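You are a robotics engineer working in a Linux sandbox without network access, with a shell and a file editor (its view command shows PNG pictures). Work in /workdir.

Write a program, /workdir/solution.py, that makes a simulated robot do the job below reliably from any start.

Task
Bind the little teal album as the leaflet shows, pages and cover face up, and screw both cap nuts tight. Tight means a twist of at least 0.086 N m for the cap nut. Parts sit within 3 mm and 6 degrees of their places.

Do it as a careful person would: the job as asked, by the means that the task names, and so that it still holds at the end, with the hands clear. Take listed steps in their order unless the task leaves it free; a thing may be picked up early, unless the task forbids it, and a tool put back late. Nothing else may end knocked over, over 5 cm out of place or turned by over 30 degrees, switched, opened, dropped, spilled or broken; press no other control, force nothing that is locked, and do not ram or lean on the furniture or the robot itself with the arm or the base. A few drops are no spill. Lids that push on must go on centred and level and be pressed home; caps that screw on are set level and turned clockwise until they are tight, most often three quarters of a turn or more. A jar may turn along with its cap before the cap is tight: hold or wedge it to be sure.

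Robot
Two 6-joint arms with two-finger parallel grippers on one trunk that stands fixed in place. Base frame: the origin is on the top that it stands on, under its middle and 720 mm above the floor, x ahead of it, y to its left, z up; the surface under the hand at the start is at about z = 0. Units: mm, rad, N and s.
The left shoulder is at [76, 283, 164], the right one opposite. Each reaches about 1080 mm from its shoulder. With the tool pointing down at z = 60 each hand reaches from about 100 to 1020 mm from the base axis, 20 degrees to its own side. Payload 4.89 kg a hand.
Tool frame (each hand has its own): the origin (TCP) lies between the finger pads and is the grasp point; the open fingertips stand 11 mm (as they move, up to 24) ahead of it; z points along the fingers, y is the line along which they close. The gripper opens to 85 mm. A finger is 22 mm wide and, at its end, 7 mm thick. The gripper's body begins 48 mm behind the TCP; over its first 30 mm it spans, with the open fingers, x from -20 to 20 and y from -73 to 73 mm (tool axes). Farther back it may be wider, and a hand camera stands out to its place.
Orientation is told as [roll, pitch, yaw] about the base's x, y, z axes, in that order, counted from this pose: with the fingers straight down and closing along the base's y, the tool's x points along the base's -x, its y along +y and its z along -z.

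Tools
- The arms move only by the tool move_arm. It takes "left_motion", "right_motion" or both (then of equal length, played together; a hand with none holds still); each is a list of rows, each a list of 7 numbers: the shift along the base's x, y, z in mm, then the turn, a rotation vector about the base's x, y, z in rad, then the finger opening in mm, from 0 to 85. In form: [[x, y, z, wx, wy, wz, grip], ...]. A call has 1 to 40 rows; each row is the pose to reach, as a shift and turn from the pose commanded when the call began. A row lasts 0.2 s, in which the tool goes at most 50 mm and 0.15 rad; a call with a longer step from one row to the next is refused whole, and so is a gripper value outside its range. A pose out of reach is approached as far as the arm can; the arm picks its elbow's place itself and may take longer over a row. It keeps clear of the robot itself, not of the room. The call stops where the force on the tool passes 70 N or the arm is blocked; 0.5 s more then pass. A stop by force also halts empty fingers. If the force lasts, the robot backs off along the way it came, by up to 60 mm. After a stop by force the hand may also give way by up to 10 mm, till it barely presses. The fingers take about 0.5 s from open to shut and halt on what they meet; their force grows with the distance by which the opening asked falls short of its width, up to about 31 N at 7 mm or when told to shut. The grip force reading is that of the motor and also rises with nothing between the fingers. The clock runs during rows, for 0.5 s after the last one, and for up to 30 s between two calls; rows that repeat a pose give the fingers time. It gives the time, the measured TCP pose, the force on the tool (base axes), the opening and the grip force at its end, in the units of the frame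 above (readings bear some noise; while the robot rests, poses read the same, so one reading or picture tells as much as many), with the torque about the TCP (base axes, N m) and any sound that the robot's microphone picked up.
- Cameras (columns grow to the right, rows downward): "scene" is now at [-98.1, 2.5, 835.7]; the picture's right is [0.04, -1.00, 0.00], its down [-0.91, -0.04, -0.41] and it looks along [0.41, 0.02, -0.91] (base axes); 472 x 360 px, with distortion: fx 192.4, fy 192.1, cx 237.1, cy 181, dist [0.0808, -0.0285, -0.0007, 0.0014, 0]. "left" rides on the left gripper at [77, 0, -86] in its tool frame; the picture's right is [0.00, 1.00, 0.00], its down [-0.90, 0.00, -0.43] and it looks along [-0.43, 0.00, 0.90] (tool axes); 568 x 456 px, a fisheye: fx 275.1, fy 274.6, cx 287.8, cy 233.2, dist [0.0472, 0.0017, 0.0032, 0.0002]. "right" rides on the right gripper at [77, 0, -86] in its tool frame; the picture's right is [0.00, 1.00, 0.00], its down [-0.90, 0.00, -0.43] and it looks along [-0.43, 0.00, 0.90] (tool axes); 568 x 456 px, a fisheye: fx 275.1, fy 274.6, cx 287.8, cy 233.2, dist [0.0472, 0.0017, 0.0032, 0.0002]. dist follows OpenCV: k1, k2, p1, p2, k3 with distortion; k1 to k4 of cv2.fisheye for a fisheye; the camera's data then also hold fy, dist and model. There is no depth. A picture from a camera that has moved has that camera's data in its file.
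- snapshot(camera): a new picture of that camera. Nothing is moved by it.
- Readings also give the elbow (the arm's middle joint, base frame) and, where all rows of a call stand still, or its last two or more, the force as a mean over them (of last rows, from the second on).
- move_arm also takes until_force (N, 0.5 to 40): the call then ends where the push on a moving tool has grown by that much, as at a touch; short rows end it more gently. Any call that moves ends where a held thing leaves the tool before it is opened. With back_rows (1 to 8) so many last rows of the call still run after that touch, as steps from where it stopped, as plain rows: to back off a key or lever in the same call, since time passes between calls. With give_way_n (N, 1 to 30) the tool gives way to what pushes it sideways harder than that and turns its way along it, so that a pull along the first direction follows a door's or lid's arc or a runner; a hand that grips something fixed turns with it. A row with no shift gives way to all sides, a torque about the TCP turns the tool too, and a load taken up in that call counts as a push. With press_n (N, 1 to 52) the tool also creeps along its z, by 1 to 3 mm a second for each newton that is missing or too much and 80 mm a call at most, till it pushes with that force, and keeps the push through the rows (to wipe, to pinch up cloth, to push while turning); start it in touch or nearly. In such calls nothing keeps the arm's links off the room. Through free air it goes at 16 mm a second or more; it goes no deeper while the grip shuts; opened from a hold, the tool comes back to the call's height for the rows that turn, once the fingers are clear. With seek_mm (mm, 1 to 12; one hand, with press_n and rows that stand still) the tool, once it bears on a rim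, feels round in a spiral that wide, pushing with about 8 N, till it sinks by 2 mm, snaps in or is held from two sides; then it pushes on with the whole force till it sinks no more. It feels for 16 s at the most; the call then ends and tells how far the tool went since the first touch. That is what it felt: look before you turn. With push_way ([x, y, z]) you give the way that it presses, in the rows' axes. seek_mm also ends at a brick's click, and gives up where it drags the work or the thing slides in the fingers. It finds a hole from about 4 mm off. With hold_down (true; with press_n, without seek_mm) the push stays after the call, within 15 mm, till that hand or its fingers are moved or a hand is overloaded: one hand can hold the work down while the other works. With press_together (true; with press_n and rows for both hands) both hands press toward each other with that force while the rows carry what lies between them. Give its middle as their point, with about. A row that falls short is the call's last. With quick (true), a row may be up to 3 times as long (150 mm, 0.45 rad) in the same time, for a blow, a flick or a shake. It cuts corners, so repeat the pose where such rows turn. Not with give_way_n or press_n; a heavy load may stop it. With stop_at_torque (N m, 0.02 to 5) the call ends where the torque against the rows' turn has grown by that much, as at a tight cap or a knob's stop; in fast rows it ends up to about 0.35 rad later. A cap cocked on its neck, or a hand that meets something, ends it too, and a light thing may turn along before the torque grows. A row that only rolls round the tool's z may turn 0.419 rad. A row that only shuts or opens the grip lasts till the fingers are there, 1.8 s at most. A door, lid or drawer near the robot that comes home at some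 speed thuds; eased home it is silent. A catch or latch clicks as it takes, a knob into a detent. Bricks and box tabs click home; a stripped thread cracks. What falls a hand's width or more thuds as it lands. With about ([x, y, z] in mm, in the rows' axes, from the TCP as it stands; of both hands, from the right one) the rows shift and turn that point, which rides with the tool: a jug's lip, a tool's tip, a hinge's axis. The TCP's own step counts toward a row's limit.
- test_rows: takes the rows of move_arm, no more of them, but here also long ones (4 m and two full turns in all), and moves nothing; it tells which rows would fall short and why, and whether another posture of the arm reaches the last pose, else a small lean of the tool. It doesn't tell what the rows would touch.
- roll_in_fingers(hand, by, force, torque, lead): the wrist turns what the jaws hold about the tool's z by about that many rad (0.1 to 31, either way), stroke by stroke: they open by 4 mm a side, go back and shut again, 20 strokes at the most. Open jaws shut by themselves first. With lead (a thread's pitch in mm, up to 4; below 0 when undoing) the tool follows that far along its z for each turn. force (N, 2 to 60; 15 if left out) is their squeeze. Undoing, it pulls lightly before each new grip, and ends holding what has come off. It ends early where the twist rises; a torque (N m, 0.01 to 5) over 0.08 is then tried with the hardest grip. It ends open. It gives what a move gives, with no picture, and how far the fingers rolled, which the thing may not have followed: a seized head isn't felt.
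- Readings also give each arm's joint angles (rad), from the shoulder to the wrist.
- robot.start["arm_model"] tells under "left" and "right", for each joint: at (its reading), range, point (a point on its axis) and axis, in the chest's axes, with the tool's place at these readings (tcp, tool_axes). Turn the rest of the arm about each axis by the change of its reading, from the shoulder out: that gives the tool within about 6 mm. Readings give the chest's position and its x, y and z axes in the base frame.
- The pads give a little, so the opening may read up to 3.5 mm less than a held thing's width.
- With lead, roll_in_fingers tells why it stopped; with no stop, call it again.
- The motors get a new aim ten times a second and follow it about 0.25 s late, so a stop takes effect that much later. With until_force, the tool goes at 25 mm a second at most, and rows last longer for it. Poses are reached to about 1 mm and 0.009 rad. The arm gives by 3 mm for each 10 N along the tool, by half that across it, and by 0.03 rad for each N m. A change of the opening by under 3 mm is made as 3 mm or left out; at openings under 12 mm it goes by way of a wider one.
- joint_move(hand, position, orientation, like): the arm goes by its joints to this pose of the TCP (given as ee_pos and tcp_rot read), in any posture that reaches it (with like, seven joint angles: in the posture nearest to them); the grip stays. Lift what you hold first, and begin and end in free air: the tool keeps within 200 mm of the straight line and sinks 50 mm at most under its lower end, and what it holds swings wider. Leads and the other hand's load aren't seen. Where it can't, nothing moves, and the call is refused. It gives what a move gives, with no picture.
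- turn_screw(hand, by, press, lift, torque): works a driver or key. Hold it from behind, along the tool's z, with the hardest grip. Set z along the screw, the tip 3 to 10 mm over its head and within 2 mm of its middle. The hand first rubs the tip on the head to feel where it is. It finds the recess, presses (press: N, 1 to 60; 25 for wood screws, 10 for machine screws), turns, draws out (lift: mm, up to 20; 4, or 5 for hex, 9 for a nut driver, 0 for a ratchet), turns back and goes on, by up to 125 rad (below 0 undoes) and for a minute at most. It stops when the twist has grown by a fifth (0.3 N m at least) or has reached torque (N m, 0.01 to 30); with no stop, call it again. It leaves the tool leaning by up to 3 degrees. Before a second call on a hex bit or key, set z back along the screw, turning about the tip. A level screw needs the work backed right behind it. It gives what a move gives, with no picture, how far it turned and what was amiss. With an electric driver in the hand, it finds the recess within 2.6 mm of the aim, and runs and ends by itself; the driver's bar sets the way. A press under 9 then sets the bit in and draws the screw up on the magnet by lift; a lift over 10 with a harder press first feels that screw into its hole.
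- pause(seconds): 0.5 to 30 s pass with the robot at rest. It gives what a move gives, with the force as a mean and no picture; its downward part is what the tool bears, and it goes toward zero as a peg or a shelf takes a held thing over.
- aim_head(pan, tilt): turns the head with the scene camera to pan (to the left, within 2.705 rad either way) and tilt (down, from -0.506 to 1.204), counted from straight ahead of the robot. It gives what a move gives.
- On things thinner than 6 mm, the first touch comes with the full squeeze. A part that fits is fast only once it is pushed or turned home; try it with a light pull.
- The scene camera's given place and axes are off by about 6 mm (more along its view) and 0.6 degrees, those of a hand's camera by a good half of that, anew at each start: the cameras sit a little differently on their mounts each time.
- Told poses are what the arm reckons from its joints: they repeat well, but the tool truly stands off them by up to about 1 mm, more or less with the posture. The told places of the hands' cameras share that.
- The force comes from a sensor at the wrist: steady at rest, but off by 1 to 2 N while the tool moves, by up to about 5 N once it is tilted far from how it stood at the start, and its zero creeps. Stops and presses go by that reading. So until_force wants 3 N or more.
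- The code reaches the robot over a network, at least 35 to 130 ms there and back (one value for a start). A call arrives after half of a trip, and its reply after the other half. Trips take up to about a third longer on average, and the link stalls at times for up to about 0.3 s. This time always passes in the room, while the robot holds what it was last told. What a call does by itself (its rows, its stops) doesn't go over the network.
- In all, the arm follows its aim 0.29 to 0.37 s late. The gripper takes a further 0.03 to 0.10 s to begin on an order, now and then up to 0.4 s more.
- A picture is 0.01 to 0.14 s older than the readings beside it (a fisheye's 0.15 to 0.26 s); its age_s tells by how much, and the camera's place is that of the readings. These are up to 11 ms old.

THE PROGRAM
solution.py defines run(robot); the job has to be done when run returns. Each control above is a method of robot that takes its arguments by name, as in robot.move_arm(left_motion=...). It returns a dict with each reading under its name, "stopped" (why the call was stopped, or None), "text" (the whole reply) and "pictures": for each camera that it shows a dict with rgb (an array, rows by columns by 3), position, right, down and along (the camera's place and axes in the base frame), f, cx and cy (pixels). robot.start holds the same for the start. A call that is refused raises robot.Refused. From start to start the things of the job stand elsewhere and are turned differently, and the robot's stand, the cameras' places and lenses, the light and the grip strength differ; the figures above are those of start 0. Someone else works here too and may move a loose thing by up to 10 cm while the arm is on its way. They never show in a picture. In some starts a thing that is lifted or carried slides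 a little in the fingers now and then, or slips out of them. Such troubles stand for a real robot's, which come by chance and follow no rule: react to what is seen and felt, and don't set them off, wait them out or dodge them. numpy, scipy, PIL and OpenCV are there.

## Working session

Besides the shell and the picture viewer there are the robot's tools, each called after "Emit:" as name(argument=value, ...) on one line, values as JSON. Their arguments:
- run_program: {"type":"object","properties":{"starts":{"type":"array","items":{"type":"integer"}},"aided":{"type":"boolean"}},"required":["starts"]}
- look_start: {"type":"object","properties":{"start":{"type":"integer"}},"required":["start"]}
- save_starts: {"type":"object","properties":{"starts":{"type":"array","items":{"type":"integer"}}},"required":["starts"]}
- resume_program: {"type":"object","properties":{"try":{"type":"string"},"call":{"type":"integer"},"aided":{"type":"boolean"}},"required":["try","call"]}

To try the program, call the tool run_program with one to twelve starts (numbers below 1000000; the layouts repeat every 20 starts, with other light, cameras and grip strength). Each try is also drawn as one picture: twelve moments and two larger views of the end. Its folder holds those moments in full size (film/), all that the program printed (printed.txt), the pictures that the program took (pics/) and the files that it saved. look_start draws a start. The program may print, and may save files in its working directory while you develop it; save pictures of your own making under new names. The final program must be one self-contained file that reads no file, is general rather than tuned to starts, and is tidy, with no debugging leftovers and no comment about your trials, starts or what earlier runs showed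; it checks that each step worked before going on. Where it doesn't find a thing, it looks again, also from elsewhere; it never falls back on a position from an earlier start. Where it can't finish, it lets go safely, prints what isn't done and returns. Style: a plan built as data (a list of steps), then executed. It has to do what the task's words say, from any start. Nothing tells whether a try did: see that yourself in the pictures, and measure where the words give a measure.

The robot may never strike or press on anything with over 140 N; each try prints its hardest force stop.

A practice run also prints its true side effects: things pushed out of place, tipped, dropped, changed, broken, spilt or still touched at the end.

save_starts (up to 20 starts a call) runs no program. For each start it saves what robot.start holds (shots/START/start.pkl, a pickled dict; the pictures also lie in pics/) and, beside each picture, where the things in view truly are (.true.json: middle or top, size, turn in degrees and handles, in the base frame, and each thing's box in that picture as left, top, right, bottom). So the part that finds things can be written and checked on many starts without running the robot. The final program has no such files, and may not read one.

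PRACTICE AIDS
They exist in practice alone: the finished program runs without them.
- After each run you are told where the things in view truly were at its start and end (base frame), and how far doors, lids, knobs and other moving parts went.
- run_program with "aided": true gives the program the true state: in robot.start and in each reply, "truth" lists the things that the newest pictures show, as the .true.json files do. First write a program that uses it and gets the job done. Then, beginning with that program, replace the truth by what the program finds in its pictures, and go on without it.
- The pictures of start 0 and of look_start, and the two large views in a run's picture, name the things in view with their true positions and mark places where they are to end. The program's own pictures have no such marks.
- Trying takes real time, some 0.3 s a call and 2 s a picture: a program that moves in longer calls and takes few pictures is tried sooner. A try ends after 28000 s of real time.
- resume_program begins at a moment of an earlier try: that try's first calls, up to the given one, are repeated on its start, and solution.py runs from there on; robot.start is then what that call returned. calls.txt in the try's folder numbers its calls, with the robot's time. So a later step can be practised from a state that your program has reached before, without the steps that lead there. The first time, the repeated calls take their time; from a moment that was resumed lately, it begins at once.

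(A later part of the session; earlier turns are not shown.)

```bash
cd /workdir && cat src/10_geometry.py src/30_finding.py
```

```text
"""Bind the teal album: stack its leaves on the two posts and screw the cap nuts tight.

Everything is located with the hand cameras, by fitting the parts' known outlines to the
pictures. Lengths are in mm and angles in rad; a pose is a 4 x 4 matrix in the base frame.
"""
import itertools
from collections import Counter
from dataclasses import dataclass
from functools import cache, cached_property

import cv2
import numpy as np
from scipy.spatial.transform import Rotation


class Mishap(Exception):
    """Something went amiss that another try may put right."""


# ---------------------------------------------------------------- geometry

UP = np.array([0.0, 0.0, 1.0])
FINGERS_DOWN = np.diag([-1.0, 1.0, -1.0])
inverse = np.linalg.inv


def frame(origin=(0, 0, 0), axes=np.eye(3)):
    pose = np.eye(4)
    pose[:3, :3], pose[:3, 3] = axes, origin
    return pose


def placed(pose, points):
    """Points given in a pose's own axes, in the outer frame."""
    return np.asarray(points, float) @ pose[:3, :3].T + pose[:3, 3]


def turn(vector):
    return Rotation.from_rotvec(vector).as_matrix()


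def turn_between(first, second):
    return Rotation.from_matrix(second[:3, :3] @ first[:3, :3].T).as_rotvec()


def shifted(pose, shift):
    return frame(pose[:3, 3] + shift, pose[:3, :3])


def at_height(pose, z):
    return frame((pose[0, 3], pose[1, 3], z), pose[:3, :3])


def level(origin, heading):
    return frame(origin, turn(UP * heading))


def unit(vectors):
    return vectors / (np.linalg.norm(vectors, axis=-1, keepdims=True) + 1e-12)


def wrapped(angle):
    return (angle + np.pi) % (2 * np.pi) - np.pi


def lean_to(direction):
    """The smallest turn that takes the vertical to this direction."""
    return unit(np.cross(UP, direction)) * np.arccos(np.clip(direction[2], -1, 1))


def tilt_of(pose):
    return float(np.arccos(min(1.0, abs(pose[2, 2]))))


def heading_of(pose):
    return float(np.arctan2(pose[1, 0], pose[0, 0]))


def tool_pose(origin, yaw, lean=(0, 0, 0)):
    """Fingers down, then leaned, then turned about the vertical."""
    return frame(origin, turn(UP * yaw) @ turn(lean) @ FINGERS_DOWN)


def yaw_and_lean(tool):
    lean = lean_to(-tool[:3, 2])
    yaw = heading_of(turn(-lean) @ tool[:3, :3] @ FINGERS_DOWN)
    return yaw, turn(-UP * yaw) @ lean


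def advanced(tool, distance):
    return tool @ frame((0, 0, distance))


def grid(*axes):
    return np.array(list(itertools.product(*axes)), float)


@dataclass
class Box:
    pose: np.ndarray
    half: np.ndarray

    @staticmethod
    def spanning(pose, x, y, z):
        limits = np.array([x, y, z], float)
        return Box(pose @ frame(limits.mean(1)), np.ptp(limits, axis=1) / 2)

    def distance(self, points):
        """Distance of the points from the box, negative inside it."""
        beyond = np.abs(placed(inverse(self.pose), points)) - self.half
        return np.linalg.norm(np.maximum(beyond, 0), axis=-1) + np.minimum(beyond.max(-1), 0)

    def widened(self, margin):
        return Box(self.pose, self.half + (margin, margin, 0))

    def corners(self):
        return placed(self.pose, grid((-1, 1), (-1, 1), (-1, 1)) * self.half)

    def entry(self, starts, rays):
        """After how many ray lengths each ray enters the box; infinite where it misses."""
        starts, rays = placed(inverse(self.pose), starts), rays @ self.pose[:3, :3] + 1e-9
        first, second = (-self.half - starts) / rays, (self.half - starts) / rays
        enter, leave = np.minimum(first, second).max(-1), np.maximum(first, second).min(-1)
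        return np.where((enter < leave) & (enter > 0), enter, np.inf)


# ---------------------------------------------------------------- the kit

@dataclass(frozen=True)
class Kind:
    """A part's shape. Its frame lies in the middle of its top face: x along it, y toward
    the spine, z up. Its tint is its colour as seen beside the grey of the board; `pallor`
    tells how far its edges show by brightness rather than by colour."""
    name: str
    length: float
    width: float
    thickness: float
    tint: tuple
    pallor: float
    hole_y: float = None
    relief: float = 0.0


BACK = Kind("back cover", 134, 57, 3, (-0.59, 0.02, -0.03), 0.1)
FRONT = Kind("front cover", 134, 57, 3, (-0.59, 0.02, -0.03), 0.15, hole_y=20)
YELLOW = Kind("yellow page", 130, 56, 2, (0.22, -0.90, 0.41), 0.4, hole_y=20, relief=3)
PINK = Kind("pink page", 130, 56, 2, (0.33, 0.05, 0.50), 0.6, hole_y=20, relief=3)
CREAM = Kind("cream page", 130, 56, 2, (0.11, -0.16, 0.72), 1.0, hole_y=20)
SPACER = Kind("spacer strip", 130, 14, 3, (0.25, -0.32, 0.27), 0.7, hole_y=0)
NUT = Kind("cap nut", 18, 18, 12, (0.32, -1.15, -0.15), 1.0)
BOARD = Kind("board", 880, 240, 6, (0.0, 0.0, 0.0), 0.3)

HOLE_X, HOLE_RADIUS = 40.0, 3.1
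POST_Y, POST_HEIGHT = 20.0, 24.0
NUT_DOME, NUT_CHAMFER = 3.5, 1.5
LEAFLET_LENGTH, LEAFLET_DEPTH, LEAFLET_HEIGHT, LEAFLET_LEAN = 420.0, 193.0, 300.0, 0.44

# The board's make: where the back cover sits in its frame, and its rests (x, y, length).
JIG_Y = -40.0
RESTS = [(side * x, 55, 50) for side in (-1, 1) for x in (120, 220)] + [
    (-290, 45, 50), (-390, 45, 50), (280, -50, 50), (380, -50, 50),
    (290, 50, 12), (390, 50, 12), (-120, -50, 12), (-220, -50, 12)]
REST_WIDTH, REST_HEIGHT = 8.0, 10.0


@dataclass(eq=False)
class Part:
    kind: Kind
    pose: np.ndarray
    score: float = 0.0
    failures: int = 0

    @property
    def middle(self):
        return self.pose[:3, 3]

    def box(self):
        kind = self.kind
        return Box.spanning(self.pose, (-kind.length / 2, kind.length / 2),
                            (-kind.width / 2, kind.width / 2), (-kind.thickness, kind.relief))

    def holes(self):
        return placed(self.pose, grid((-HOLE_X, HOLE_X), [self.kind.hole_y], [0]))


# ---------------------------------------------------------------- the gripper

FINGER_WIDTH, FINGER_THICKNESS = 22.0, 7.0


def tip_reach(opening):
    """How far the fingertips stand ahead of the TCP: they swing on an arc."""
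    return np.sqrt(53.5 ** 2 - ((opening - 14) / 2) ** 2) - 29.4


@cache
def finger_points(opening):
    """Points on the fingers' tips and outer sides, in the tool frame."""
    gap, tip = opening / 2, tip_reach(opening)
    across = np.linspace(-0.5, 0.5, 5) * FINGER_WIDTH
    profile = ((0, 0), (FINGER_THICKNESS / 2, 0), (FINGER_THICKNESS, 0), (11, 14), (15, 24), (21, 34))
    return np.array([(x, side * (gap + out), tip - back)
                     for side in (-1, 1) for out, back in profile for x in across])


BODY_POINTS = np.vstack([
    grid((-20, 20), (-73, -40, 40, 73), (-45, -75)),
    grid((60, 100), (-22, 22), (-72, -115)),
    grid((-42, 0, 42), (-42, 0, 42), (-100, -160, -220, -280)),
])


# ---------------------------------------------------------------- finding parts

PLAN_STEP = 2.0
PLAN_HEIGHT = 13.0


def peaks(scores, spacing, count, floor):
    """Row and column of the highest local maxima."""
    tops = cv2.dilate(scores, np.ones((spacing, spacing), np.uint8))
    found = np.argwhere((scores >= tops) & (scores > floor))
    return [tuple(spot) for spot in found[np.argsort(-scores[tuple(found.T)])][:count]]


def mean_under(image, mask):
    return cv2.filter2D(image, -1, (mask / mask.sum()).astype(np.float32), borderType=cv2.BORDER_CONSTANT)


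def patch_hints(kind, points, like):
    """Poses at which a patch of the part's colour and size stands out from what is round it."""
    offsets = np.arange(-42, 43) * PLAN_STEP
    x, y = np.meshgrid(offsets, offsets)
    headings = [0.0] if kind is NUT else np.arange(36) * np.pi / 36
    scores = []
    for heading in headings:
        cos, sin = np.cos(heading), np.sin(heading)
        beyond = np.maximum(np.abs(x * cos + y * sin) - kind.length / 2, np.abs(y * cos - x * sin) - kind.width / 2)
        if kind is NUT:
            beyond = np.hypot(x, y) - kind.width / 2
        scores.append(mean_under(like, beyond < -1) - 1.2 * mean_under(like, (beyond > 3) & (beyond < 10)))
    best, which = np.max(scores, 0), np.argmax(scores, 0)
    return [Part(kind, level(points[spot] + UP * NUT_DOME * (kind is NUT), headings[which[spot]]), best[spot])
            for spot in peaks(best, 11, 4, 0.1)]


def hole_hints(points, like, brightness):
    """Poses of a strip between two dark holes: on wood, its colour does not show it."""
    depth = cv2.GaussianBlur(brightness, None, 2.5) - cv2.GaussianBlur(brightness, None, 0.6)
    scores = depth * cv2.GaussianBlur(like, None, 2.0)
    hints = []
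    for first, second in itertools.combinations(peaks(scores, 7, 25, 0.015), 2):
        span = points[second] - points[first]
        line = np.linspace(first, second, 24)[3:-3].round().astype(int)
        between = np.percentile(like[tuple(line.T)], 25)
        if abs(np.linalg.norm(span) - 2 * HOLE_X) < 12 and between > 0.3:
            hints.append(Part(SPACER, level(points[first] + span / 2, np.arctan2(span[1], span[0])),
                              4 * between * min(scores[first], scores[second])))
    return sorted(hints, key=lambda hint: -hint.score)[:3]


def hints_in(view, kind):
    points, colours, seen = view.plan(PLAN_HEIGHT, PLAN_STEP)
    tints = tint_of(colours, view.grey).astype(np.float32)
    like = (likeness(tints, kind) * seen).astype(np.float32)
    hints = patch_hints(kind, points, like)
    if kind is SPACER:
        hints += hole_hints(points, like, tints[..., 2].copy())
    return hints


def face_marks(kind):
    """Points of the top face that bear its plain colour, and points that must not."""
    if kind is NUT:
        return grid((-5, -2.5, 0, 2.5, 5), (-5, -2.5, 0, 2.5, 5), [-1]), np.zeros((0, 3))
    along = (-60, -52, -28, -20, -12, -4, 4, 12, 20, 28, 52, 60)
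    if kind is SPACER:
        return grid(along, (-3, 3), [0]), grid((-HOLE_X, HOLE_X), [0], [-0.5])
    plain, marks = grid(along, (16, 23), [0]), grid((-HOLE_X, HOLE_X), [POST_Y], [0])
    middle = grid((-24, -12, 0, 12, 24), (-18, -9, 0), [0])
    if kind is BACK:
        return middle, grid((-HOLE_X, HOLE_X), [POST_Y], (POST_HEIGHT - 6, POST_HEIGHT - 2))
    if kind is FRONT:
        return plain, np.vstack([marks, marks, middle])
    if kind.relief:
        return plain, np.vstack([marks, grid((-40, 0, 40), (-16, -2), [kind.relief])])
    return plain, marks


def face_match(kind, pose, views, screens=()):
    """From 0 to 1: how well the face at this pose shows the part's colour and print."""
    plain, marks = (placed(pose, points) for points in face_marks(kind))
    matches = []
    for view in views:
        seen = view.sees(plain, screens)
        facing = unit(view.camera[:3, 3] - pose[:3, 3]) @ pose[:3, 2]
        if seen.mean() < 0.3 or facing < 0.3:
            continue
        tints = tint_of(view.colours(plain[seen]), view.grey)
        own, spread = np.median(tints, 0), (0.16, 0.2, 0.35)
        if kind is NUT:
            shine = np.ptp(np.percentile(tints[:, 2], (20, 80)))
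            match = min(1.0, shine / 0.35) * min(1.0, 1.2 * np.mean(tints[:, 1] < 0.5 * own[1]))
        else:
            match = np.mean(np.linalg.norm((tints - own) / spread, axis=1) < 1)
        match *= min(1.0, 2 * np.sqrt(likeness(own, kind)))
        shown = marks[view.sees(marks, screens)] if len(marks) else marks
        if len(shown):
            tints = tint_of(view.colours(shown), view.grey)
            match *= 0.3 + 0.7 * np.mean(np.clip(np.linalg.norm((tints - own) / spread, axis=1) - 0.3, 0, 1))
        matches.append(match)
    return float(np.mean(matches)) if matches else 0.0


def nearest_views(pose, views, count=3):
    showing = [view for view in views if view.sees(placed(pose, grid((-8, 8), (-8, 8), [0]))).mean() > 0.6]
    return sorted(showing, key=lambda view: np.linalg.norm(view.camera[:3, 3] - pose[:3, 3]))[:count]


def measured(kind, pose, views, reaches=(8, 5, 3, 2), freedom=LOOSE, screens=()):
    """The part fitted to the views from this first guess, with a score from 0 to 1."""
    fit = fit_outline(kind, pose, views, reaches, freedom, screens)
    return Part(kind, fit.pose, fit.support * face_match(kind, fit.pose, views, screens) * min(1.0, 2 * fit.seen))


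def in_fingers(expected, view):
    """The held part as the view shows it: where it is expected, unless it has plainly slid."""
    kind = expected.kind

    def fitted(pose, reaches, freedom):
        fit = fit_outline(kind, pose, [view], reaches, freedom)
        return Part(kind, fit.pose, float(np.nanmean(fit.sides)))
    best = steady = fitted(expected.pose, (2.5, 2), HELD)
    pivot = frame(placed(view.tool, (0, 0, tip_reach(view.opening) - 3)), view.tool[:3, :3])
    slides = grid((0, -7, 7, -15, 15), [0] if kind is NUT else (0, -0.12, 0.12, -0.26, 0.26, -0.45, 0.45))
    for shift, pitch in sorted(slides, key=lambda slide: abs(slide[0]) + 50 * abs(slide[1])):
        if best.score > 0.76:
            break
        guess = pivot @ frame((shift, 0, 0), turn((0, pitch, 0))) @ inverse(pivot) @ expected.pose
        slid = fitted(fitted(guess, (9, 6, 4, 3), SLIDING).pose, (2, 2), SLIDING)
        if slid.score > max(best.score, steady.score + 0.12, 0.55):
            best = slid
    return best


def examined(hint, views):
    """The best of the ways in which the part could lie at this hint."""
    kind, views = hint.kind, nearest_views(hint.pose, views, 1 if hint.kind is BACK else 3)
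    if kind is NUT:
        turns = [(0, 0, 0)]
    elif kind is SPACER:
        turns = [(0, 0, 0), (0, 0.25, 0), (0, -0.25, 0), (0.9, 0, 0), (-0.9, 0, 0)]
    else:
        turns = [(0, 0, 0), (0, 0, np.pi)]
    best = Part(kind, hint.pose)
    for vector in turns:
        part = measured(kind, hint.pose @ frame(axes=turn(vector)), views, (9, 7, 5, 3, 2))
        if part.score > best.score and -3 < part.middle[2] < 45:
            best = part
        if best.score > 0.8:
            break
    return best


def same_place(first, second):
    local = placed(inverse(first.pose), second.middle)
    return abs(local[0]) < 0.4 * first.kind.length + 5 and abs(local[1]) < 0.5 * first.kind.width + 2 \
        and (first.kind is NUT or abs(first.pose[:3, 0] @ second.pose[:3, 0]) > 0.9)


def find(kind, views):
    """All parts of that kind in the views, the surest first."""
    hints = sorted((hint for view in views for hint in hints_in(view, kind)), key=lambda hint: -hint.score)
    found = []
    for hint in hints[:16]:
        if not any(part.score > 0.7 and same_place(part, hint) for part in found):
            found.append(examined(hint, views))
    parts = []
    for part in sorted(found, key=lambda part: -part.score):
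        if part.score > 0.1 and not any(same_place(other, part) for other in parts):
            parts.append(part)
    return parts


def find_leaflet(board, views):
    """The middle of the leaflet's foot: a pale strip on the wood behind the board."""
    x, y = np.meshgrid(np.arange(-380, 381, 2.0), np.arange(BOARD.width / 2 + 2, 290, 2.0))
    points = placed(board, np.stack([x, y, np.full_like(x, 2 - BOARD.thickness)], -1))
    pale = []
    for view in views:
        tints = tint_of(view.colours(points), view.grey)
        paleness = np.clip((tints[..., 1] - tints[..., 0] + 0.46) / 0.14, 0, 1)
        pale.append(np.where(view.sees(points), paleness, 1.0))
    pale = np.sort(pale, 0)[:2].mean(0).astype(np.float32)
    along, behind = np.meshgrid(np.abs(np.arange(-115, 116) * 2.0), np.arange(-15, 16) * 2.0)
    end, strip = LEAFLET_LENGTH / 2, behind > 0
    scores = mean_under(pale, strip & (along < end)) + mean_under(pale, strip & (along < end) & (along > end - 20)) \
        - mean_under(pale, strip & (along > end)) - mean_under(pale, ~strip & (behind > -10) & (along < end))
    row, column = np.unravel_index(scores.argmax(), scores.shape)
    if scores[row, column] < 0.7:
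        return None
    return board @ frame((x[row, column], y[row, column], -BOARD.thickness))
```

```bash
cd /workdir && cat src/20_vision.py dev/hook.py dev/res.py build.sh dev/lg.sh dev/sub.py
```

```text
# ---------------------------------------------------------------- pictures

def tint_of(rgb, grey):
    """Redness, blueness and brightness of colours, as logs relative to the board's grey."""
    logs = np.log((np.maximum(rgb, 0) + 4) / (grey + 4))
    return np.stack([logs[..., 0] - logs[..., 1], logs[..., 2] - logs[..., 1], logs.mean(-1)], -1)


def likeness(tints, kind):
    """From 0 to 1: how much these tints look like that kind of part."""
    red, blue, _ = kind.tint
    spread = (0.07 + 0.2 * abs(red), 0.07 + 0.3 * abs(blue),
              {NUT: 1.0, CREAM: 0.22}.get(kind, 0.4))
    return np.exp(-0.5 * (((tints - kind.tint) / spread) ** 2).sum(-1))


class Eye:
    """A hand camera: where it sits on the tool, as told and in truth, and its colour cast."""

    def __init__(self, mount):
        self.mount = mount
        self.error = np.eye(4)
        self.grey, self.doubt = np.array([95.0, 105.0, 113.0]), 0.22

    def learn_grey(self, views):
        self.grey, self.doubt = np.median([view.grey for view in views], 0), 0.08


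def told_camera(picture):
    axes = np.stack([picture["right"], picture["down"], picture["along"]], 1)
    return frame(picture["position"], Rotation.from_matrix(axes).as_matrix())


class View:
    """One picture from a hand camera."""

    def __init__(self, picture, eye, opening):
        self.rgb = np.asarray(picture["rgb"], np.float32)
        self.told = told_camera(picture)
        self.focal = np.array([picture["f"], picture["fy"]])
        self.centre = np.array([picture["cx"], picture["cy"]])
        self.lens = np.r_[np.asarray(picture["dist"], float)[3::-1], 1.0]
        self.eye, self.opening = eye, opening

    @cached_property
    def grey(self):
        """The board's colour in this picture: the commonest dull colour below the camera."""
        _, colours, seen = self.plan(BOARD.thickness, 4, 160)
        red, blue, bright = tint_of(colours[seen], self.eye.grey).T
        dull = colours[seen][(np.abs(red) < self.eye.doubt) & (np.abs(blue) < 0.8 * self.eye.doubt) & (np.abs(bright) < 0.6)]
        return np.median(dull, 0) if len(dull) > 200 else self.eye.grey

    @property
    def camera(self):
        return self.told @ self.eye.error

    @property
    def tool(self):
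        return self.told @ inverse(self.eye.mount)

    def project(self, points):
        local = placed(inverse(self.camera), points)
        angle = np.arctan2(np.linalg.norm(local[..., :2], axis=-1), local[..., 2])
        radius = angle * np.polyval(self.lens, angle ** 2)
        return self.centre + self.focal * unit(local[..., :2]) * radius[..., None]

    def pixels(self, spots):
        spots = np.atleast_2d(np.asarray(spots, np.float32).T).T
        sheet = spots.reshape(-1, spots.shape[-2], 2)
        found = cv2.remap(self.rgb, sheet, None, cv2.INTER_CUBIC, borderMode=cv2.BORDER_REPLICATE)
        return found.reshape(*spots.shape[:-1], 3)

    def colours(self, points):
        return self.pixels(self.project(points))

    def sees(self, points, screens=()):
        """Which points lie in the picture, not hidden by the gripper or the given boxes."""
        spots = self.project(points)
        size = np.array(self.rgb.shape[1::-1])
        seen = ((spots > 4) & (spots < size - 5)).all(-1)
        seen &= np.linalg.norm((spots - self.centre) / self.focal, axis=-1) < 1.08
        eye = self.camera[:3, 3]
        for box in [*self.gripper(), *screens]:
            seen &= box.entry(eye, points - eye) >= 1
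        return seen

    def gripper(self):
        tool, gap, tip = self.tool, self.opening / 2 + 0.8, tip_reach(self.opening)
        boxes = [Box.spanning(tool, (-22, 22), (-45, 45), (-120, -54))]
        for side in (-1, 1):
            for x, y, z in ((12.5, (gap, gap + 8), (tip - 15, tip + 1.5)),
                            (12.5, (gap, gap + 14), (tip - 42, tip - 15)),
                            (21, (gap, gap + 33), (tip - 62, tip - 36)),
                            (21, (min(gap, 18), 75), (-70, tip - 50))):
                boxes.append(Box.spanning(tool, (-x, x), side * np.array(y), z))
        return boxes

    def plan(self, z, step, reach=260):
        """The picture redrawn from straight above on a level plane: points, colours, seen."""
        offsets = np.arange(-reach, reach + step, step)
        x, y = np.meshgrid(offsets + self.camera[0, 3], offsets + self.camera[1, 3])
        points = np.stack([x, y, np.full_like(x, z)], -1)
        return points, self.colours(points), self.sees(points)


# ---------------------------------------------------------------- fitting outlines

def flat_outline(kind):
    """Points on the top face's rim and holes, the way out of the face at each, and which
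    side (0 to 3) or hole (4, 5) each belongs to."""
    points, outward, groups = [], [], []
    along = np.linspace(-1, 1, 32) * (kind.length / 2 - 3)
    across = np.linspace(-1, 1, 14 if kind.width > 20 else 6) * (kind.width / 2 - 2.5)
    angles = np.arange(12) * np.pi / 6
    ring = np.stack([np.cos(angles), np.sin(angles), 0 * angles], 1)
    for index, side in enumerate((-1, 1)):
        rims = [(grid(along, [side * kind.width / 2], [0]), [0, side, 0], index),
                (grid([side * kind.length / 2], across, [0]), [side, 0, 0], 2 + index)]
        if kind.hole_y is not None:
            rims.append((ring * HOLE_RADIUS + [side * HOLE_X, kind.hole_y, 0], -ring, 4 + index))
        for rim, way, group in rims:
            points.append(rim)
            outward.append(np.broadcast_to(way, rim.shape))
            groups.append(np.full(len(rim), group))
    return np.concatenate(points), np.concatenate(outward), np.concatenate(groups)


def nut_outline(eye):
    """The nut's silhouette from this place (in its own frame): points, way out, way along."""
    radius, top, bottom = NUT.width / 2, -NUT_DOME, NUT_CHAMFER - NUT.thickness
    angles = np.arange(32) * np.pi / 16
    ring = np.stack([np.cos(angles), np.sin(angles), 0 * angles], 1)
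    wall_seen = ring @ eye > radius
    points, along = [], []
    for z, face_seen in ((top, eye[2] > top), (bottom, eye[2] < bottom)):
        rim = ring[wall_seen != face_seen]
        points.append(rim * radius + UP * z)
        along.append(np.cross(UP, rim))
    distance = np.hypot(*eye[:2])
    if distance > 4 * radius:
        for side in (-1, 1):
            angle = np.arctan2(eye[1], eye[0]) + side * np.arccos(radius / distance)
            points.append(grid([radius * np.cos(angle)], [radius * np.sin(angle)],
                               np.linspace(bottom + 1.5, top - 1.5, 5)))
            along.append(np.tile(UP, (5, 1)))
    points = np.concatenate(points)
    return points, unit(points - UP * (top + bottom) / 2), np.concatenate(along)


def outline(kind, pose, view):
    """A part's outline in the base frame. Where a side face shows, the edge is blurred:
    `blur` is that face's width in pixels."""
    eye = placed(inverse(pose), view.camera[:3, 3])
    if kind is NUT:
        points, outward, along = nut_outline(eye)
        groups, blur = np.zeros(len(points), int), np.zeros(len(points))
    else:
        points, outward, groups = flat_outline(kind)
        along = np.cross(UP, outward)
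        facing = np.maximum(0, ((eye - points) * outward).sum(1))
        blur = kind.thickness * view.focal[0] * facing / ((eye - points) ** 2).sum(1)
        points = points - UP * (0.3 * kind.thickness * (facing > 0))[:, None]
    return placed(pose, points), outward @ pose[:3, :3].T, along @ pose[:3, :3].T, groups, blur


def find_edges(view, kind, points, outward, along, reach):
    """Look up to `reach` pixels across each outline point for the place where the part's
    colour ends. Gives those places, the directions looked along and the contrast there."""
    spots = view.project(points)
    tangent = unit(view.project(points + 0.1 * along) - spots)
    normal = tangent[:, ::-1] * [1, -1]
    normal *= np.sign(((view.project(points + 0.1 * outward) - spots) * normal).sum(1))[:, None]
    steps = np.arange(-reach - 3, reach + 3.1, 0.25)
    line = spots[:, None] + steps[:, None] * normal[:, None]
    profile = sum(view.pixels(line + k * tangent[:, None]) for k in (-1, 0, 1)) / 3
    like = likeness(tint_of(profile, view.grey), kind)[:, steps < reach - 2.5]
    own = like >= 0.7 * np.percentile(like, 85)
    if kind is NUT:
        profile = 300 * (profile + 2) / (profile + 2).sum(-1, keepdims=True)
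    grey = unit(view.grey)
    profile = profile - (1 - kind.pallor) * (profile @ grey)[..., None] * grey
    colour = np.median(profile[:, steps < reach - 2.5][own], 0)
    away = np.linalg.norm(profile - colour, axis=-1)
    middle = np.arange(12, len(steps) - 12)
    score = (away[:, middle + 4] - away[:, middle - 4]) \
        / (1 + (away[:, middle - 10] / (0.22 * np.linalg.norm(colour))) ** 4) \
        * np.exp(-0.5 * (steps[middle] / (1.2 * reach)) ** 2)
    best, rows = middle[score.argmax(1)], np.arange(len(points))
    near = profile[rows[:, None], best[:, None] + np.arange(-12, 13)]
    away = np.linalg.norm(near - near[:, 1:5].mean(1, keepdims=True), axis=-1)
    rise = away[:, 10:-4] - away[:, 4:-10]
    peak = rise[:, 1:-1].argmax(1) + 1
    before, at, after = rise[rows, peak - 1], rise[rows, peak], rise[rows, peak + 1]
    fraction = np.clip(0.5 * (before - after) / np.minimum(before - 2 * at + after, -1e-6), -1, 1)
    offset = steps[best] + 0.25 * (peak - 5 + fraction)
    return spots + offset[:, None] * normal, normal, np.minimum(at, 2 * score.max(1))


@dataclass
class Fit:
    """An outline laid on pictures. `support` is the share of its visible points that met
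    an edge, overall and for each side and hole; `seen` is the share of it in view."""
    pose: np.ndarray
    support: float
    sides: np.ndarray
    seen: float


FIXED = 1e-4
LOOSE = (6.0, 6.0, 6.0, 0.2, 0.2, 0.2)
LYING = (10.0, 10.0, FIXED, FIXED, FIXED, 0.1)
HELD = (0.5, 0.3, 0.4, 0.01, 0.005, 0.008)
SLIDING = (6.0, 0.4, 6.0, 0.03, 0.2, 0.01)
THREADED = (0.4, 0.4, 3.0, 0.05, 0.03, 0.008)


def fit_outline(kind, pose, views, reaches=(8, 5, 3, 2), freedom=LOOSE, screens=(), eye=None):
    """Move the pose till the part's outline lies on the edges in all views. `freedom` is how
    far it may be off, along and about its own axes. With `eye`, that camera's mounting is
    fitted too. A shiny nut looks larger or smaller with the light, so its size is left free."""
    freedom, swell = ((*freedom[:3], FIXED, FIXED, FIXED), 1.0) if kind is NUT else (freedom, FIXED)
    stiffness = 1 / np.r_[freedom, [5.0] * 3 + [0.01] * 3 if eye else [1e-6] * 6, swell] ** 2
    travel, axes = np.zeros(13), pose[:3, :3]
    for reach in reaches:
        rows, misses, contrasts, groups, blurs, total = [], [], [], [], [], 0
        for view in views:
            points, outward, along, group, blur = outline(kind, pose, view)
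            seen = view.sees(points, screens)
            total = max(total, len(points))
            if seen.sum() < 6:
                continue
            points = points[seen]
            edges, normal, contrast = find_edges(view, kind, points, outward[seen], along[seen], reach)
            spots, camera = view.project(points), view.camera
            slope = np.stack([((view.project(points + 0.05 * axis) - spots) * normal).sum(1) / 0.05
                              for axis in np.eye(3)], 1)
            rows.append(np.hstack([slope @ axes, np.cross(points - pose[:3, 3], slope) @ axes, -slope @ camera[:3, :3],
                                   -np.cross(points - camera[:3, 3], slope) @ camera[:3, :3], np.ones((len(points), 1))]))
            misses.append(((edges - spots) * normal).sum(1) - travel[12])
            contrasts.append(contrast)
            groups.append(group[seen])
            blurs.append(blur[seen])
        if not rows:
            return Fit(pose, 0.0, np.zeros(6), 0.0)
        seen = max(map(len, rows)) / total
        rows, misses, contrasts, groups, blurs = map(np.concatenate, (rows, misses, contrasts, groups, blurs))
        trust, step = np.clip((contrasts - 4) / 16, 0, 1) / (1 + blurs ** 2), np.zeros(13)
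        for scale in np.geomspace(reach, 0.25 * reach, 8):
            weight = 2 * trust / (1 + ((misses - rows @ step) / (scale + 0.3 * blurs)) ** 2) ** 2
            step = np.linalg.solve((rows.T * weight) @ rows + np.diag(stiffness),
                                   (rows.T * weight) @ misses - stiffness * travel)
        travel += step
        pose = frame(pose[:3, 3] + axes @ step[:3], turn(axes @ step[3:6]) @ pose[:3, :3])
        if eye:
            eye.error = eye.error @ frame(step[6:9], turn(step[9:12]))
    met = (np.abs(misses - rows @ step) < 0.9 + 0.4 * blurs) & (contrasts > 7) & (abs(travel[12]) < 1.6)
    sides = np.array([met[groups == k].mean() if (groups == k).sum() > 2 else np.nan for k in range(6)])
    return Fit(pose, float(met.mean()), sides, seen)




# ---- development hook
import pickle as _pickle, time as _time, traceback as _tb
_LOG = open('log.txt', 'w'); _META = []; _T = {}
def note(*a):
    np.set_printoptions(precision=2, suppress=True, linewidth=250)
    print(f'[{len(_META)}]', *a, file=_LOG); _LOG.flush()
def desc(p): return f"{p[:3,3].round(2)} hd {np.degrees(heading_of(p)):.2f} lean {np.degrees(lean_to(p[:3,2] * np.sign(p[2,2])))[:2].round(1)}"
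_look = Hand.look
def _hook_look(self):
    v = _look(self)
    _META.append(dict(hand=self.name, opening=v.opening, view=v))
    return v
Hand.look = _hook_look
def _dump(extra=None):
    out = [dict(hand=m['hand'], **{k: (x.astype(np.uint8) if k == 'rgb' else x) for k, x in m['view'].__dict__.items() if k not in ('eye', 'rgb')}) for m in _META]
    eyes = {m['hand']: dict(m['view'].eye.__dict__) for m in _META}
    _pickle.dump(dict(views=out, eyes=eyes, extra=extra), open('meta.pkl', 'wb'))
_KINDS = {k.name: k for k in (BACK, FRONT, YELLOW, PINK, CREAM, SPACER, NUT)}
_JOB = []; _STATES = []
_bench_init = Bench.__init__
def _hook_bench(self, board, leaflet, wanted):
    _bench_init(self, board, leaflet, wanted); self._leaflet_pose = leaflet
Bench.__init__ = _hook_bench
def _pp(p): return p and (p.kind.name, p.pose, p.score, p.failures)
def _up(t): return t and Part(_KINDS[t[0]], *t[1:])
def checkpoint(tag):
    job = _JOB[0]; b = job.bench
    if b is None: return
    st = dict(tag=tag, time=max(h.reply['time'] for h in job.hands), step=_T.get('step', 0), busy=job.busy and job.busy.name,
              hands=[dict(bias=h.bias, aim=h.aim, grip=h.grip, eye=dict(h.eye.__dict__), jig=h.jig, load=_pp(h.load)) for h in job.hands],
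              board=b.board, leaflet=b._leaflet_pose, bound=[_pp(p) for p in b.bound], loose=[_pp(p) for p in b.loose])
    _STATES.append(_pickle.dumps(st)); _pickle.dump(_STATES, open('states.pkl', 'wb'))
    print(f'   <cp {len(_STATES) - 1} t={st["time"]}>', file=_LOG)
_job_init = Job.__init__
RESUME = None
def _hook_job(self, robot, wanted):
    if RESUME and not all(n in robot.start.get('pictures', {}) for n in ('left', 'right')):
        robot.start['pictures'] = {n: dict(position=[0, 0, 0], right=[1, 0, 0], down=[0, 1, 0], along=[0, 0, 1]) for n in ('left', 'right')}
    _job_init(self, robot, wanted); _JOB.append(self)
    if RESUME:
        st = _pickle.loads(RESUME)
        for h, d in zip(self.hands, st['hands']):
            h.bias, h.aim, h.grip, h.jig, h.load = d['bias'], d['aim'], d['grip'], d['jig'], _up(d['load']); h.eye.__dict__.update(d['eye'])
            if h.name == st['busy']: self.busy = h
        self.bench = Bench(st['board'], st['leaflet'], wanted)
        for t in st['bound']: self.bench.bind(_up(t))
        self.bench.loose = [_up(t) for t in st['loose']]
        del PLAN[:st['step']]; _T['step'] = st['step'] - 1
        if st['tag'] == 'mishap': self.tidy_hand()
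Job.__init__ = _hook_job
_note = note
def note(*a):
    _note(*a)
    if a[0] == '=====':
        _T['step'] = _T.get('step', -1) + 1; checkpoint('step')
    elif a[0] == 'MISHAP': checkpoint('mishap')
_run = run
def run(robot):
    try:
        _run(robot)
    except Exception:
        note(_tb.format_exc()); print(_tb.format_exc()[-600:])
    finally:
        _dump()
"""res.py run cp [extra.py] : build solution.py to resume at that checkpoint; prints the call number"""
import sys, pickle, subprocess
run, cp = sys.argv[1], int(sys.argv[2])
raw = pickle.load(open(f'/workdir/runs/{run}/states.pkl', 'rb'))[cp]; st = pickle.loads(raw)
subprocess.run(['/workdir/build.sh', 'dev'], stdout=subprocess.DEVNULL)
s = open('/workdir/solution.py').read().replace('RESUME = None', f'RESUME = {raw!r}')
if len(sys.argv) > 3: s += '\n' + open(sys.argv[3]).read()
open('/workdir/solution.py', 'w').write(s)
L = [l.split() for l in open(f'/workdir/runs/{run}/calls.txt')]
best = min(abs(float(l[1]) - st['time']) for l in L)
print(st['tag'], st['step'], st['time'], [' '.join(l) for l in L if abs(float(l[1]) - st['time']) < best + 0.25])
#!/bin/bash
# build.sh dev | final
cd /workdir
if [ "$1" = final ]; then cat src/*.py | grep -v '#DEV$' > solution.py; else cat src/*.py dev/hook.py > solution.py; fi
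python3 -c "import ast;ast.parse(open('solution.py').read())" && wc -l solution.py
#!/bin/bash
# lg.sh run [from-pattern] : compact log
f=/workdir/runs/$1/log.txt
if [ -n "$2" ]; then sed -n "/$2/,\$p" $f; else cat $f; fi | sed -E 's/ +/ /g; s/\[ /[/g; s/ \]/]/g; s/stopped in row ([0-9]+) \((left|right) hand\): the force on the tool changed by as mu?c?h? /TOUCH /' | cut -c1-${3:-190}
def sub(f,a,b):
    f='/workdir/src/'+{'g':'10_geometry','v':'20_vision','f':'30_finding','h':'40_hand','b':'50_bench','j':'60_job'}.get(f,f)+'.py'
    s=open(f).read(); assert s.count(a)==1,(f,a,s.count(a)); open(f,'w').write(s.replace(a,b))
def between(f,a,z,b):
    """replace from the start of a up to (not including) z"""
    f='/workdir/src/'+{'g':'10_geometry','v':'20_vision','f':'30_finding','h':'40_hand','b':'50_bench','j':'60_job'}.get(f,f)+'.py'
    s=open(f).read(); assert s.count(a)==1,(f,a,s.count(a)); i=s.index(a); k=s.index(z,i+len(a)) if z else len(s)
    open(f,'w').write(s[:i]+b+s[k:])
```

```bash
cd /workdir && ls runs | tail -12; dev/lg.sh 022_start18 "" 330 | head -70; echo; cat runs/022_start18/calls.txt | tail -30 | cut -c1-200; ls dev
```

```text
016_start10
017_start10
018_start10
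019_start10
019_start5
019_start6
020_start5
021_start18
021_start2
021_start5
022_start18
023_start18
[0] ===== screw the first cap nut tight
 <cp 0 t=345.9>
[2] shifted cap nut [244.3 -240.19 12.31] hd -0.00 lean [0. 0.] to [247.39 -242.56 13.39] hd 0.00 lean [0. 0.] 0.88
[2] inspect cap nut [245.12 -242.35 18.2] hd 0.00 lean [0. -0.] 0.9
[2] grasp [245.12 -242.35 33.26] hd -165.00 lean [0. -0.] open 26.0 grounded False cost 0.15
[3] last look [245.08 -242.5 18.03] hd 0.00 lean [-0. -0.] 0.93
[3] feel None [245.21 -243.23 37.2] hd -164.70 lean [-0. 0.1] [0.1, -0.4, 0.3]
[3] feel None [245.11 -242.43 33.6] hd -164.70 lean [-0. 0.1] [0.2, -0.3, 0.0]
[3] gripped opening 17.5 force 19.8 [0.4, -0.5, 0.5] short 0.34
[4] in hand [-0.09 -0.22 -15.32] hd 0.00 lean [-0. -0.1] 0.93 was [-0.04 0. -15.3] hd 0.00 lean [0. -0.1] opening 17.5
[5] in hand [-0.1 -0.13 -15.33] hd 0.00 lean [-0. -0.1] 0.88 was [-0.09 -0.22 -15.32] hd 0.00 lean [-0. -0.1] opening 17.5
[5] line up [-0.31 0.47 0.32] nudge [0. 0. 0.]
[6] in hand [-0.09 -0.08 -15.32] hd 0.00 lean [-0. -0.1] 0.88 was [-0.1 -0.13 -15.33] hd 0.00 lean [-0. -0.1] opening 17.5
[6] line up [0.8 0.23 0.02] nudge [-0.19 0.28 0.]
[7] in hand [-0.09 -0.07 -15.33] hd 0.00 lean [-0. -0.1] 0.86 was [-0.09 -0.08 -15.32] hd 0.00 lean [-0. -0.1] opening 17.5
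[7] line up [-0.11 0.31 0.21] nudge [0.29 0.42 0.]
 <cp 1 t=377.1>
[7] feel TOUCH [320.61 -25.53 56.3] hd -140.01 lean [-0. -0.2] [0.1, -0.4, 0.5]
[7] down bottom-tip -4.13 [320.61 -25.53 56.3] hd -140.01 lean [-0. -0.2] [0.1, -0.4, 0.5] [0.1, -0.01, 0.01] 17.5 | TOUCH as was asked; the commanded pose now lies on the row's line, as far along as the tool got | {'time': 380.4, "right joints allow a turn about the tool's z of": [2.967, -2.967], 'stopped in row 13 (right hand)
[8] roll bottom-tip -5.23 [320.51 -25.13 55.2] hd -140.52 lean [0.1 -0.1] [0.2, -0.2, 0.3] [0.03, 0.02, -0.02] 26.4 | None | {'time': 409.1, 'fingers rolled': 6.301, 'strokes': 4}
[9] [{'name': 'cap nut', 'centre': [324.0, 61.0, 12.0], 'size': [18.0, 18.0, 12.0], 'yaw': -175.0, 'tilt': 0, 'foot_top_z': [6.0, 18.0]}, {'name': 'cap nut', 'centre': [320.0, -25.0, 34.0], 'size': [18.0, 18.0, 12.0], 'yaw': -43.0, 'tilt': 0, 'foot_top_z': [28.0, 41.0]}]
[9] roll bottom-tip -6.33 [320.01 -25.43 54.1] hd -141.61 lean [-0. -0.7] [0.6, -0.8, 0.4] [0.12, 0.06, 0.0] 26.4 | None | {'time': 438.3, 'fingers rolled': 6.301, 'strokes': 4}
[10] [{'name': 'cap nut', 'centre': [324.0, 61.0, 12.0], 'size': [18.0, 18.0, 12.0], 'yaw': -175.0, 'tilt': 0, 'foot_top_z': [6.0, 18.0]}, {'name': 'cap nut', 'centre': [320.0, -25.0, 34.0], 'size': [18.0, 18.0, 12.0], 'yaw': -45.0, 'tilt': 0, 'foot_top_z': [28.0, 40.0]}]
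[10] roll bottom-tip -6.63 [319.81 -25.73 53.8] hd -142.47 lean [0.1 -0.8] [0.4, 0.2, 0.0] [-0.04, 0.04, 0.0] 27.7 | None | {'time': 467.2, 'fingers rolled': 6.301, 'strokes': 4}
[11] [{'name': 'cap nut', 'centre': [324.0, 61.0, 12.0], 'size': [18.0, 18.0, 12.0], 'yaw': -175.0, 'tilt': 0, 'foot_top_z': [6.0, 18.0]}, {'name': 'cap nut', 'centre': [321.0, -25.0, 33.0], 'size': [18.0, 18.0, 12.0], 'yaw': -46.0, 'tilt': 0, 'foot_top_z': [27.0, 39.0]}]
[11] roll bottom-tip -7.03 [320.61 -25.83 53.4] hd -143.50 lean [-0.1 -1.] [0.6, -0.1, -0.5] [0.01, 0.07, -0.01] 26.4 | None | {'time': 497.1, 'fingers rolled': 6.301, 'strokes': 4}
[12] [{'name': 'cap nut', 'centre': [324.0, 61.0, 12.0], 'size': [18.0, 18.0, 12.0], 'yaw': -175.0, 'tilt': 0, 'foot_top_z': [6.0, 18.0]}, {'name': 'cap nut', 'centre': [321.0, -26.0, 32.0], 'size': [18.0, 18.0, 12.0], 'yaw': -47.0, 'tilt': 0, 'foot_top_z': [26.0, 38.0]}]
[12] roll bottom-tip -7.43 [320.41 -26.13 53.] hd -144.19 lean [-0.1 -1.] [0.3, -0.7, 0.2] [0.11, 0.03, 0.01] 26.4 | None | {'time': 526.3, 'fingers rolled': 6.301, 'strokes': 4}
[13] [{'name': 'cap nut', 'centre': [324.0, 61.0, 12.0], 'size': [18.0, 18.0, 12.0], 'yaw': -175.0, 'tilt': 0, 'foot_top_z': [6.0, 18.0]}, {'name': 'cap nut', 'centre': [321.0, -26.0, 31.0], 'size': [18.0, 18.0, 12.0], 'yaw': -47.0, 'tilt': 0, 'foot_top_z': [25.0, 37.0]}]
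[13] roll bottom-tip -7.73 [320.11 -26.33 52.7] hd -144.88 lean [-0.2 -1.1] [0.1, -0.2, -0.5] [0.03, 0.01, -0.01] 26.4 | None | {'time': 555.2, 'fingers rolled': 6.301, 'strokes': 4}
[14] [{'name': 'cap nut', 'centre': [324.0, 61.0, 12.0], 'size': [18.0, 18.0, 12.0], 'yaw': -175.0, 'tilt': 0, 'foot_top_z': [6.0, 18.0]}, {'name': 'cap nut', 'centre': [321.0, -26.0, 30.0], 'size': [18.0, 18.0, 12.0], 'yaw': -48.0, 'tilt': 0, 'foot_top_z': [24.0, 36.0]}]
[14] roll bottom-tip -7.73 [319.61 -25.93 52.7] hd -161.38 lean [-0.3 -1.2] [0.2, -0.1, -0.4] [0.02, 0.01, 0.0] 27.1 | the twist at the wrist rose to the torque asked for | {'time': 568.1, 'fingers rolled': 0.017, 'strokes': 2}
[15] [{'name': 'cap nut', 'centre': [324.0, 61.0, 12.0], 'size': [18.0, 18.0, 12.0], 'yaw': -175.0, 'tilt': 0, 'foot_top_z': [6.0, 18.0]}, {'name': 'cap nut', 'centre': [320.0, -26.0, 30.0], 'size': [18.0, 18.0, 12.0], 'yaw': -66.0, 'tilt': 0, 'foot_top_z': [24.0, 36.0]}]
[16] nut [320.27 -25.98 36.92] hd 0.00 lean [-0. -0.] 0.79
[16] ===== take the hands away
 <cp 2 t=574.1>

190 368.0 s move_arm
191 368.1 s snapshot
192 371.3 s move_arm
193 373.3 s move_arm
194 373.4 s snapshot
195 375.2 s move_arm
196 375.2 s snapshot
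197 377.1 s move_arm
198 377.1 s snapshot
199 380.4 s move_arm
200 380.5 s snapshot
201 409.1 s roll_in_fingers
202 409.1 s snapshot
203 438.3 s roll_in_fingers
204 438.4 s snapshot
205 467.2 s roll_in_fingers
206 467.2 s snapshot
207 497.1 s roll_in_fingers
208 497.2 s snapshot
209 526.3 s roll_in_fingers
210 526.4 s snapshot
211 555.2 s roll_in_fingers
212 555.3 s snapshot
213 568.1 s roll_in_fingers
214 568.2 s snapshot
215 569.8 s move_arm
216 571.5 s move_arm
217 574.1 s move_arm
218 574.2 s snapshot
219 578.4 s move_arm
base.py
cal6.npy
cam.py
col.py
e1.py
e2.py
e3.py
e4.py
e5.py
e6.py
e7.py
e8.py
geo.py
hook.py
lg.sh
mont.py
mos.py
off.py
pv.py
res.py
sub.py
t1.py
t2.py
t3.py
t4.py
t5.py
t6.py
t7.py
t8.py
truth.py
xhead.py
```

```bash
cd /workdir && dev/lg.sh 023_start18 "" 330 | tail -50; sed -n 80,110p runs/021_start5/log.txt | cut -c1-220
```

```text
[0] ===== screw the first cap nut tight
 <cp 0 t=377.1>
[0] down (1, 0) bottom-tip -0.73 off [1.19 0.08] [0.0, 0.3, -1.1] [-0.04, -0.01, -0.01] 17.5 | stopped in row 9 (right hand): the force on the tool changed | {'time': 380.8}
[1] in hand [-0.06 -0.16 -15.32] hd 0.00 lean [-0. -0.1] 0.81 was [-0.09 -0.07 -15.33] hd 0.00 lean [-0. -0.1] opening 17.5
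[1] down (0, -1.5) bottom-tip -4.02 off [0.08 -0.46] [0.8, -0.1, 1.0] [0.03, 0.07, -0.01] 17.5 | stopped in row 14 (right hand): the force on the tool change | {'time': 387.3}
[2] in hand [-0.13 -0.09 -15.35] hd 0.00 lean [-0. -0.1] 0.83 was [-0.06 -0.16 -15.32] hd 0.00 lean [-0. -0.1] opening 17.5
[2] down (-2, 0) bottom-tip -3.75 off [-1.13 -0.23] [0.5, -0.4, 0.6] [0.13, 0.03, 0.01] 18.2 | stopped in row 13 (right hand): the force on the tool change | {'time': 393.9}
[3] in hand [-0.17 -0.06 -15.37] hd 0.00 lean [-0. -0.1] 0.76 was [-0.13 -0.09 -15.35] hd 0.00 lean [-0. -0.1] opening 18.2
[3] down (0, 2.5) bottom-tip -1.67 off [0.26 2.56] [-0.1, -0.6, 0.2] [0.12, -0.05, 0.0] 18.2 | stopped in row 10 (right hand): the force on the tool change | {'time': 400.2}
[4] in hand [-0.17 -0.21 -15.36] hd 0.00 lean [-0. -0.1] 0.9 was [-0.17 -0.06 -15.37] hd 0.00 lean [-0. -0.1] opening 18.2
[4] down (3.5, 0) bottom-tip -1.16 off [3.58 0.18] [-0.1, 0.5, 0.3] [-0.08, -0.04, -0.01] 17.5 | stopped in row 10 (right hand): the force on the tool change | {'time': 406.2}
[4] seek bottom-tip -3.36 off [0.73 0.44] [0.6, -1.6, -0.1] [0.15, 0.05, 0.01] 17.5 | stopped in row 3 (right hand): it sank and bears again, or i | {'time': 415.3, 'the right tool went since the first touch': [-3.0, 0.5, -1.8]}
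[4] ce the first touch: [-3.0, 0.5, -1.8]
chest position: [0.1, 0.1, 164.1]
chest axes: [[1.0, 0.0001, 0.0], [-0.0001, 1.0, 0.0], [0.0, 0.0, 1.0]]
head pan, tilt: [-0.129, 1.072]
stopped in row 3 (right hand): it sank and bears again, or is held from two sides; the commanded pose is now the measured one
[5] in hand [0.71 -0.16 -14.96] hd 0.00 lean [-0. -0.1] 0.9 was [-0.17 -0.21 -15.36] hd 0.00 lean [-0. -0.1] opening 17.5
[5] down bottom-tip -3.06 off [1.38 0.06] [0.4, 0.1, 0.6] [0.03, 0.06, 0.01] 17.5 | stopped in row 12 (right hand): the force on the tool change | {'time': 421.6}
[5] roll 0.12 bottom-tip -5.86 off [1.27 0.95] [0.2, 0.0, 0.0] [0.01, 0.02, -0.01] 27.7 | | {'time': 485.4, 'fingers rolled': 18.326, 'strokes': 7}
[5] [321.91 -23.93 54.2] hd 71.02 lean [-0.1 0.] [([322.0, -25.0, 36.0], -10.0)]
[5] roll 0.12 bottom-tip -7.36 off [-0.04 1.85] [0.5, -0.3, -0.3] [0.03, 0.07, 0.0] 26.4 | | {'time': 546.5, 'fingers rolled': 15.708, 'strokes': 6}
[5] [320.61 -23.13 52.7] hd 71.31 lean [0.3 0.1] [([321.0, -22.0, 34.0], 170.0)]
[5] roll 0.12 bottom-tip -7.66 off [0.82 3.32] [0.0, -0.5, -0.5] [0.08, 0.0, 0.0] 26.4 | | {'time': 569.9, 'fingers rolled': 3.002, 'strokes': 3}
[5] [321.41 -21.63 52.4] hd 79.50 lean [0.3 0.2] [([321.0, -22.0, 34.0], -2.0)]
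[5] roll 0.16 bottom-tip -7.86 off [0.35 2.5] [-0.4, 0.1, -0.6] [-0.01, -0.05, -0.02] 26.7 | the twist at the wrist rose to the torque asked for | {'time': 601.8, 'fingers rolled': 2.601, 'strokes': 4}
[5] [320.61 -22.33 52.2] hd 104.48 lean [0.1 0.1] [([320.0, -22.0, 33.0], 164.0)]
[5] roll 0.22 bottom-tip -7.76 off [0.03 2.48] [0.4, 0.1, -0.2] [-0.01, 0.06, 0.0] 27.7 | the twist at the wrist rose to the torque asked for | {'time': 613.9, 'fingers rolled': 0.209, 'strokes': 2}
[5] [320.51 -22.33 52.3] hd 86.38 lean [-0.1 0.1] [([320.0, -23.0, 33.0], 146.0)]
[5] roll 0.3 bottom-tip -5.76 off [-15.76 0.71] [0.7, 0.2, -0.8] [-0.02, 0.1, 0.0] 27.1 | the twist at the wrist rose to the torque asked for | {'time': 639.9, 'fingers rolled': 1.309, 'strokes': 2}
[5] [303.91 -24.43 54.3] hd 175.19 lean [-0.7 0.5] [([293.0, -24.0, 33.0], 126.0)]
[5] roll 0.45 bottom-tip -8.26 off [-15.56 0.77] [0.6, 0.0, -0.3] [0.01, 0.09, 0.0] 0.0 | the grip shut on nothing | {'time': 656.3, 'fingers rolled': 0.297, 'strokes': 1}
[5] [304.21 -24.13 51.8] hd 157.60 lean [-0.8 0.5] [([267.0, -17.0, 34.0], 112.0)]
[5] roll 0.7 bottom-tip -8.26 off [-15.56 0.77] [0.5, 0.2, -0.2] [-0.02, 0.06, 0.0] 0.0 | the jaws are shut, and hold nothing | {'time': 658.6, 'fingers rolled': 0.0, 'strokes': 0}
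[5] [304.21 -24.13 51.8] hd 157.60 lean [-0.8 0.5] [([267.0, -17.0, 34.0], 112.0)]
[5] ===== take the hands away
 <cp 1 t=662.5>
[43] last look [223.54  63.41   9.57] hd 153.32 lean [-0.2 -0.2] 1.0
[43] feel None [192.31  79.07  32.1 ] hd 153.30 lean [-0.1 -0.1] [0.1, 0.4, 0.0]
[43] feel None [191.91  79.27  28.1 ] hd 153.30 lean [ 0. -0.] [0.7, 0.0, -0.3]
[43] gripped opening 13.9 force 20.7 [0.5, 0.1, -0.3] short 0.4
[44] in hand [ 35.35   0.23 -18.65] hd -179.66 lean [-0.  -0.1] 0.7 was [ 35.17   0.   -19.07] hd -179.96 lean [-0.   0.1] opening 13.9
[45] in hand [ 33.88   0.24 -17.85] hd -179.70 lean [ 0.1 -0.7] 0.69 was [ 35.35   0.23 -18.65] hd -179.66 lean [-0.  -0.1] opening 13.9
[46] in hand [ 33.88   0.29 -17.77] hd -179.73 lean [ 0.1 -0.7] 0.71 was [ 33.88   0.24 -17.85] hd -179.70 lean [ 0.1 -0.7] opening 13.9
[46] line up [-0.03 -0.36 -0.5  -0.09 -0.36 -0.21] nudge [0. 0. 0.]
[46] feel stopped in row 13 (left hand): the force on the tool changed by as muc [319.71 -31.63  47.2 ] hd 89.70 lean [0.4 0.1] [1.1, 0.1, 0.6]
[47] in hand [ 33.79   0.23 -17.76] hd -179.72 lean [ 0.1 -0.6] 0.63 was [ 33.88   0.29 -17.77] hd -179.73 lean [ 0.1 -0.7] opening 13.9
[47] lowered [319.85 -65.54  29.5 ] hd 89.96 lean [-0.3 -0.1] holes [ 40.17  20.51  20.58 -39.83  20.52  20.23]
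[48] seated? [319.69 -65.92  28.57] hd -90.57 lean [-1.1  1.1] 0.85 rise [ 8.72 10.21]
[48] feel stopped in row 9 (left hand): the force on the tool changed by as much [319.11 -65.53  52.1 ] hd 89.87 lean [-0.1  0.2] [-0.7, 0.4, 0.2]
[48] MISHAP the spacer strip does not lie down on the stack
   <cp 4 t=255.8>
[49] seated? [320.35 -65.71  20.  ] hd -90.08 lean [-0.3  1.5] 0.92 rise [0.7 1.1]
[49] ===== thread the cream page onto the posts
   <cp 5 t=267.9>
[50] inspect cream page [349.08 132.28  15.13] hd 58.36 lean [ 6.3 -3.4] 1.0
[50] grasp [348.19 130.6   30.31] hd -121.64 lean [ 6.3 -3.4] open 64.0 grounded False cost 0.06
[51] last look [349.   132.12  15.4 ] hd 58.33 lean [ 6.3 -3.2] 1.0
[51] feel None [347.81 129.77  34.6 ] hd -121.50 lean [ 6.3 -3.4] [0.3, -0.1, -0.7]
[51] feel None [348.11 130.77  30.4 ] hd -121.50 lean [ 6.2 -3.3] [-0.2, 0.6, -0.6]
[51] gripped opening 55.7 force 19.0 [0.1, 0.1, -0.4] short -0.09
[52] in hand [  0.1   -0.03 -15.35] hd -0.12 lean [-0.   0.2] 1.0 was [ -0.19   0.   -15.41] hd -0.15 lean [0.1 0. ] opening 55.7
[53] in hand [ -0.05  -0.02 -15.27] hd -0.09 lean [-0.1  0.2] 0.96 was [  0.1   -0.03 -15.35] hd -0.12 lean [-0.   0.2] opening 55.7
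[54] in hand [ -0.04  -0.03 -15.22] hd -0.11 lean [-0.1  0.2] 0.96 was [ -0.05  -0.02 -15.27] hd -0.09 lean [-0.1  0.2] opening 55.7
[54] line up [-0.52  0.21 -0.72 -0.45  0.21 -0.49] nudge [0. 0. 0.]
[55] in hand [ -0.02  -0.04 -15.21] hd -0.12 lean [-0.2  0.2] 0.96 was [ -0.04  -0.03 -15.22] hd -0.11 lean [-0.1  0.2] opening 55.7
[55] line up [0.43 0.16 0.77 0.54 0.16 1.05] nudge [-0.29  0.13  0.  ]
[56] in hand [ -0.06  -0.04 -15.19] hd -0.12 lean [-0.1  0.2] 0.96 was [ -0.02  -0.04 -15.21] hd -0.12 lean [-0.2  0.2] opening 55.7
```

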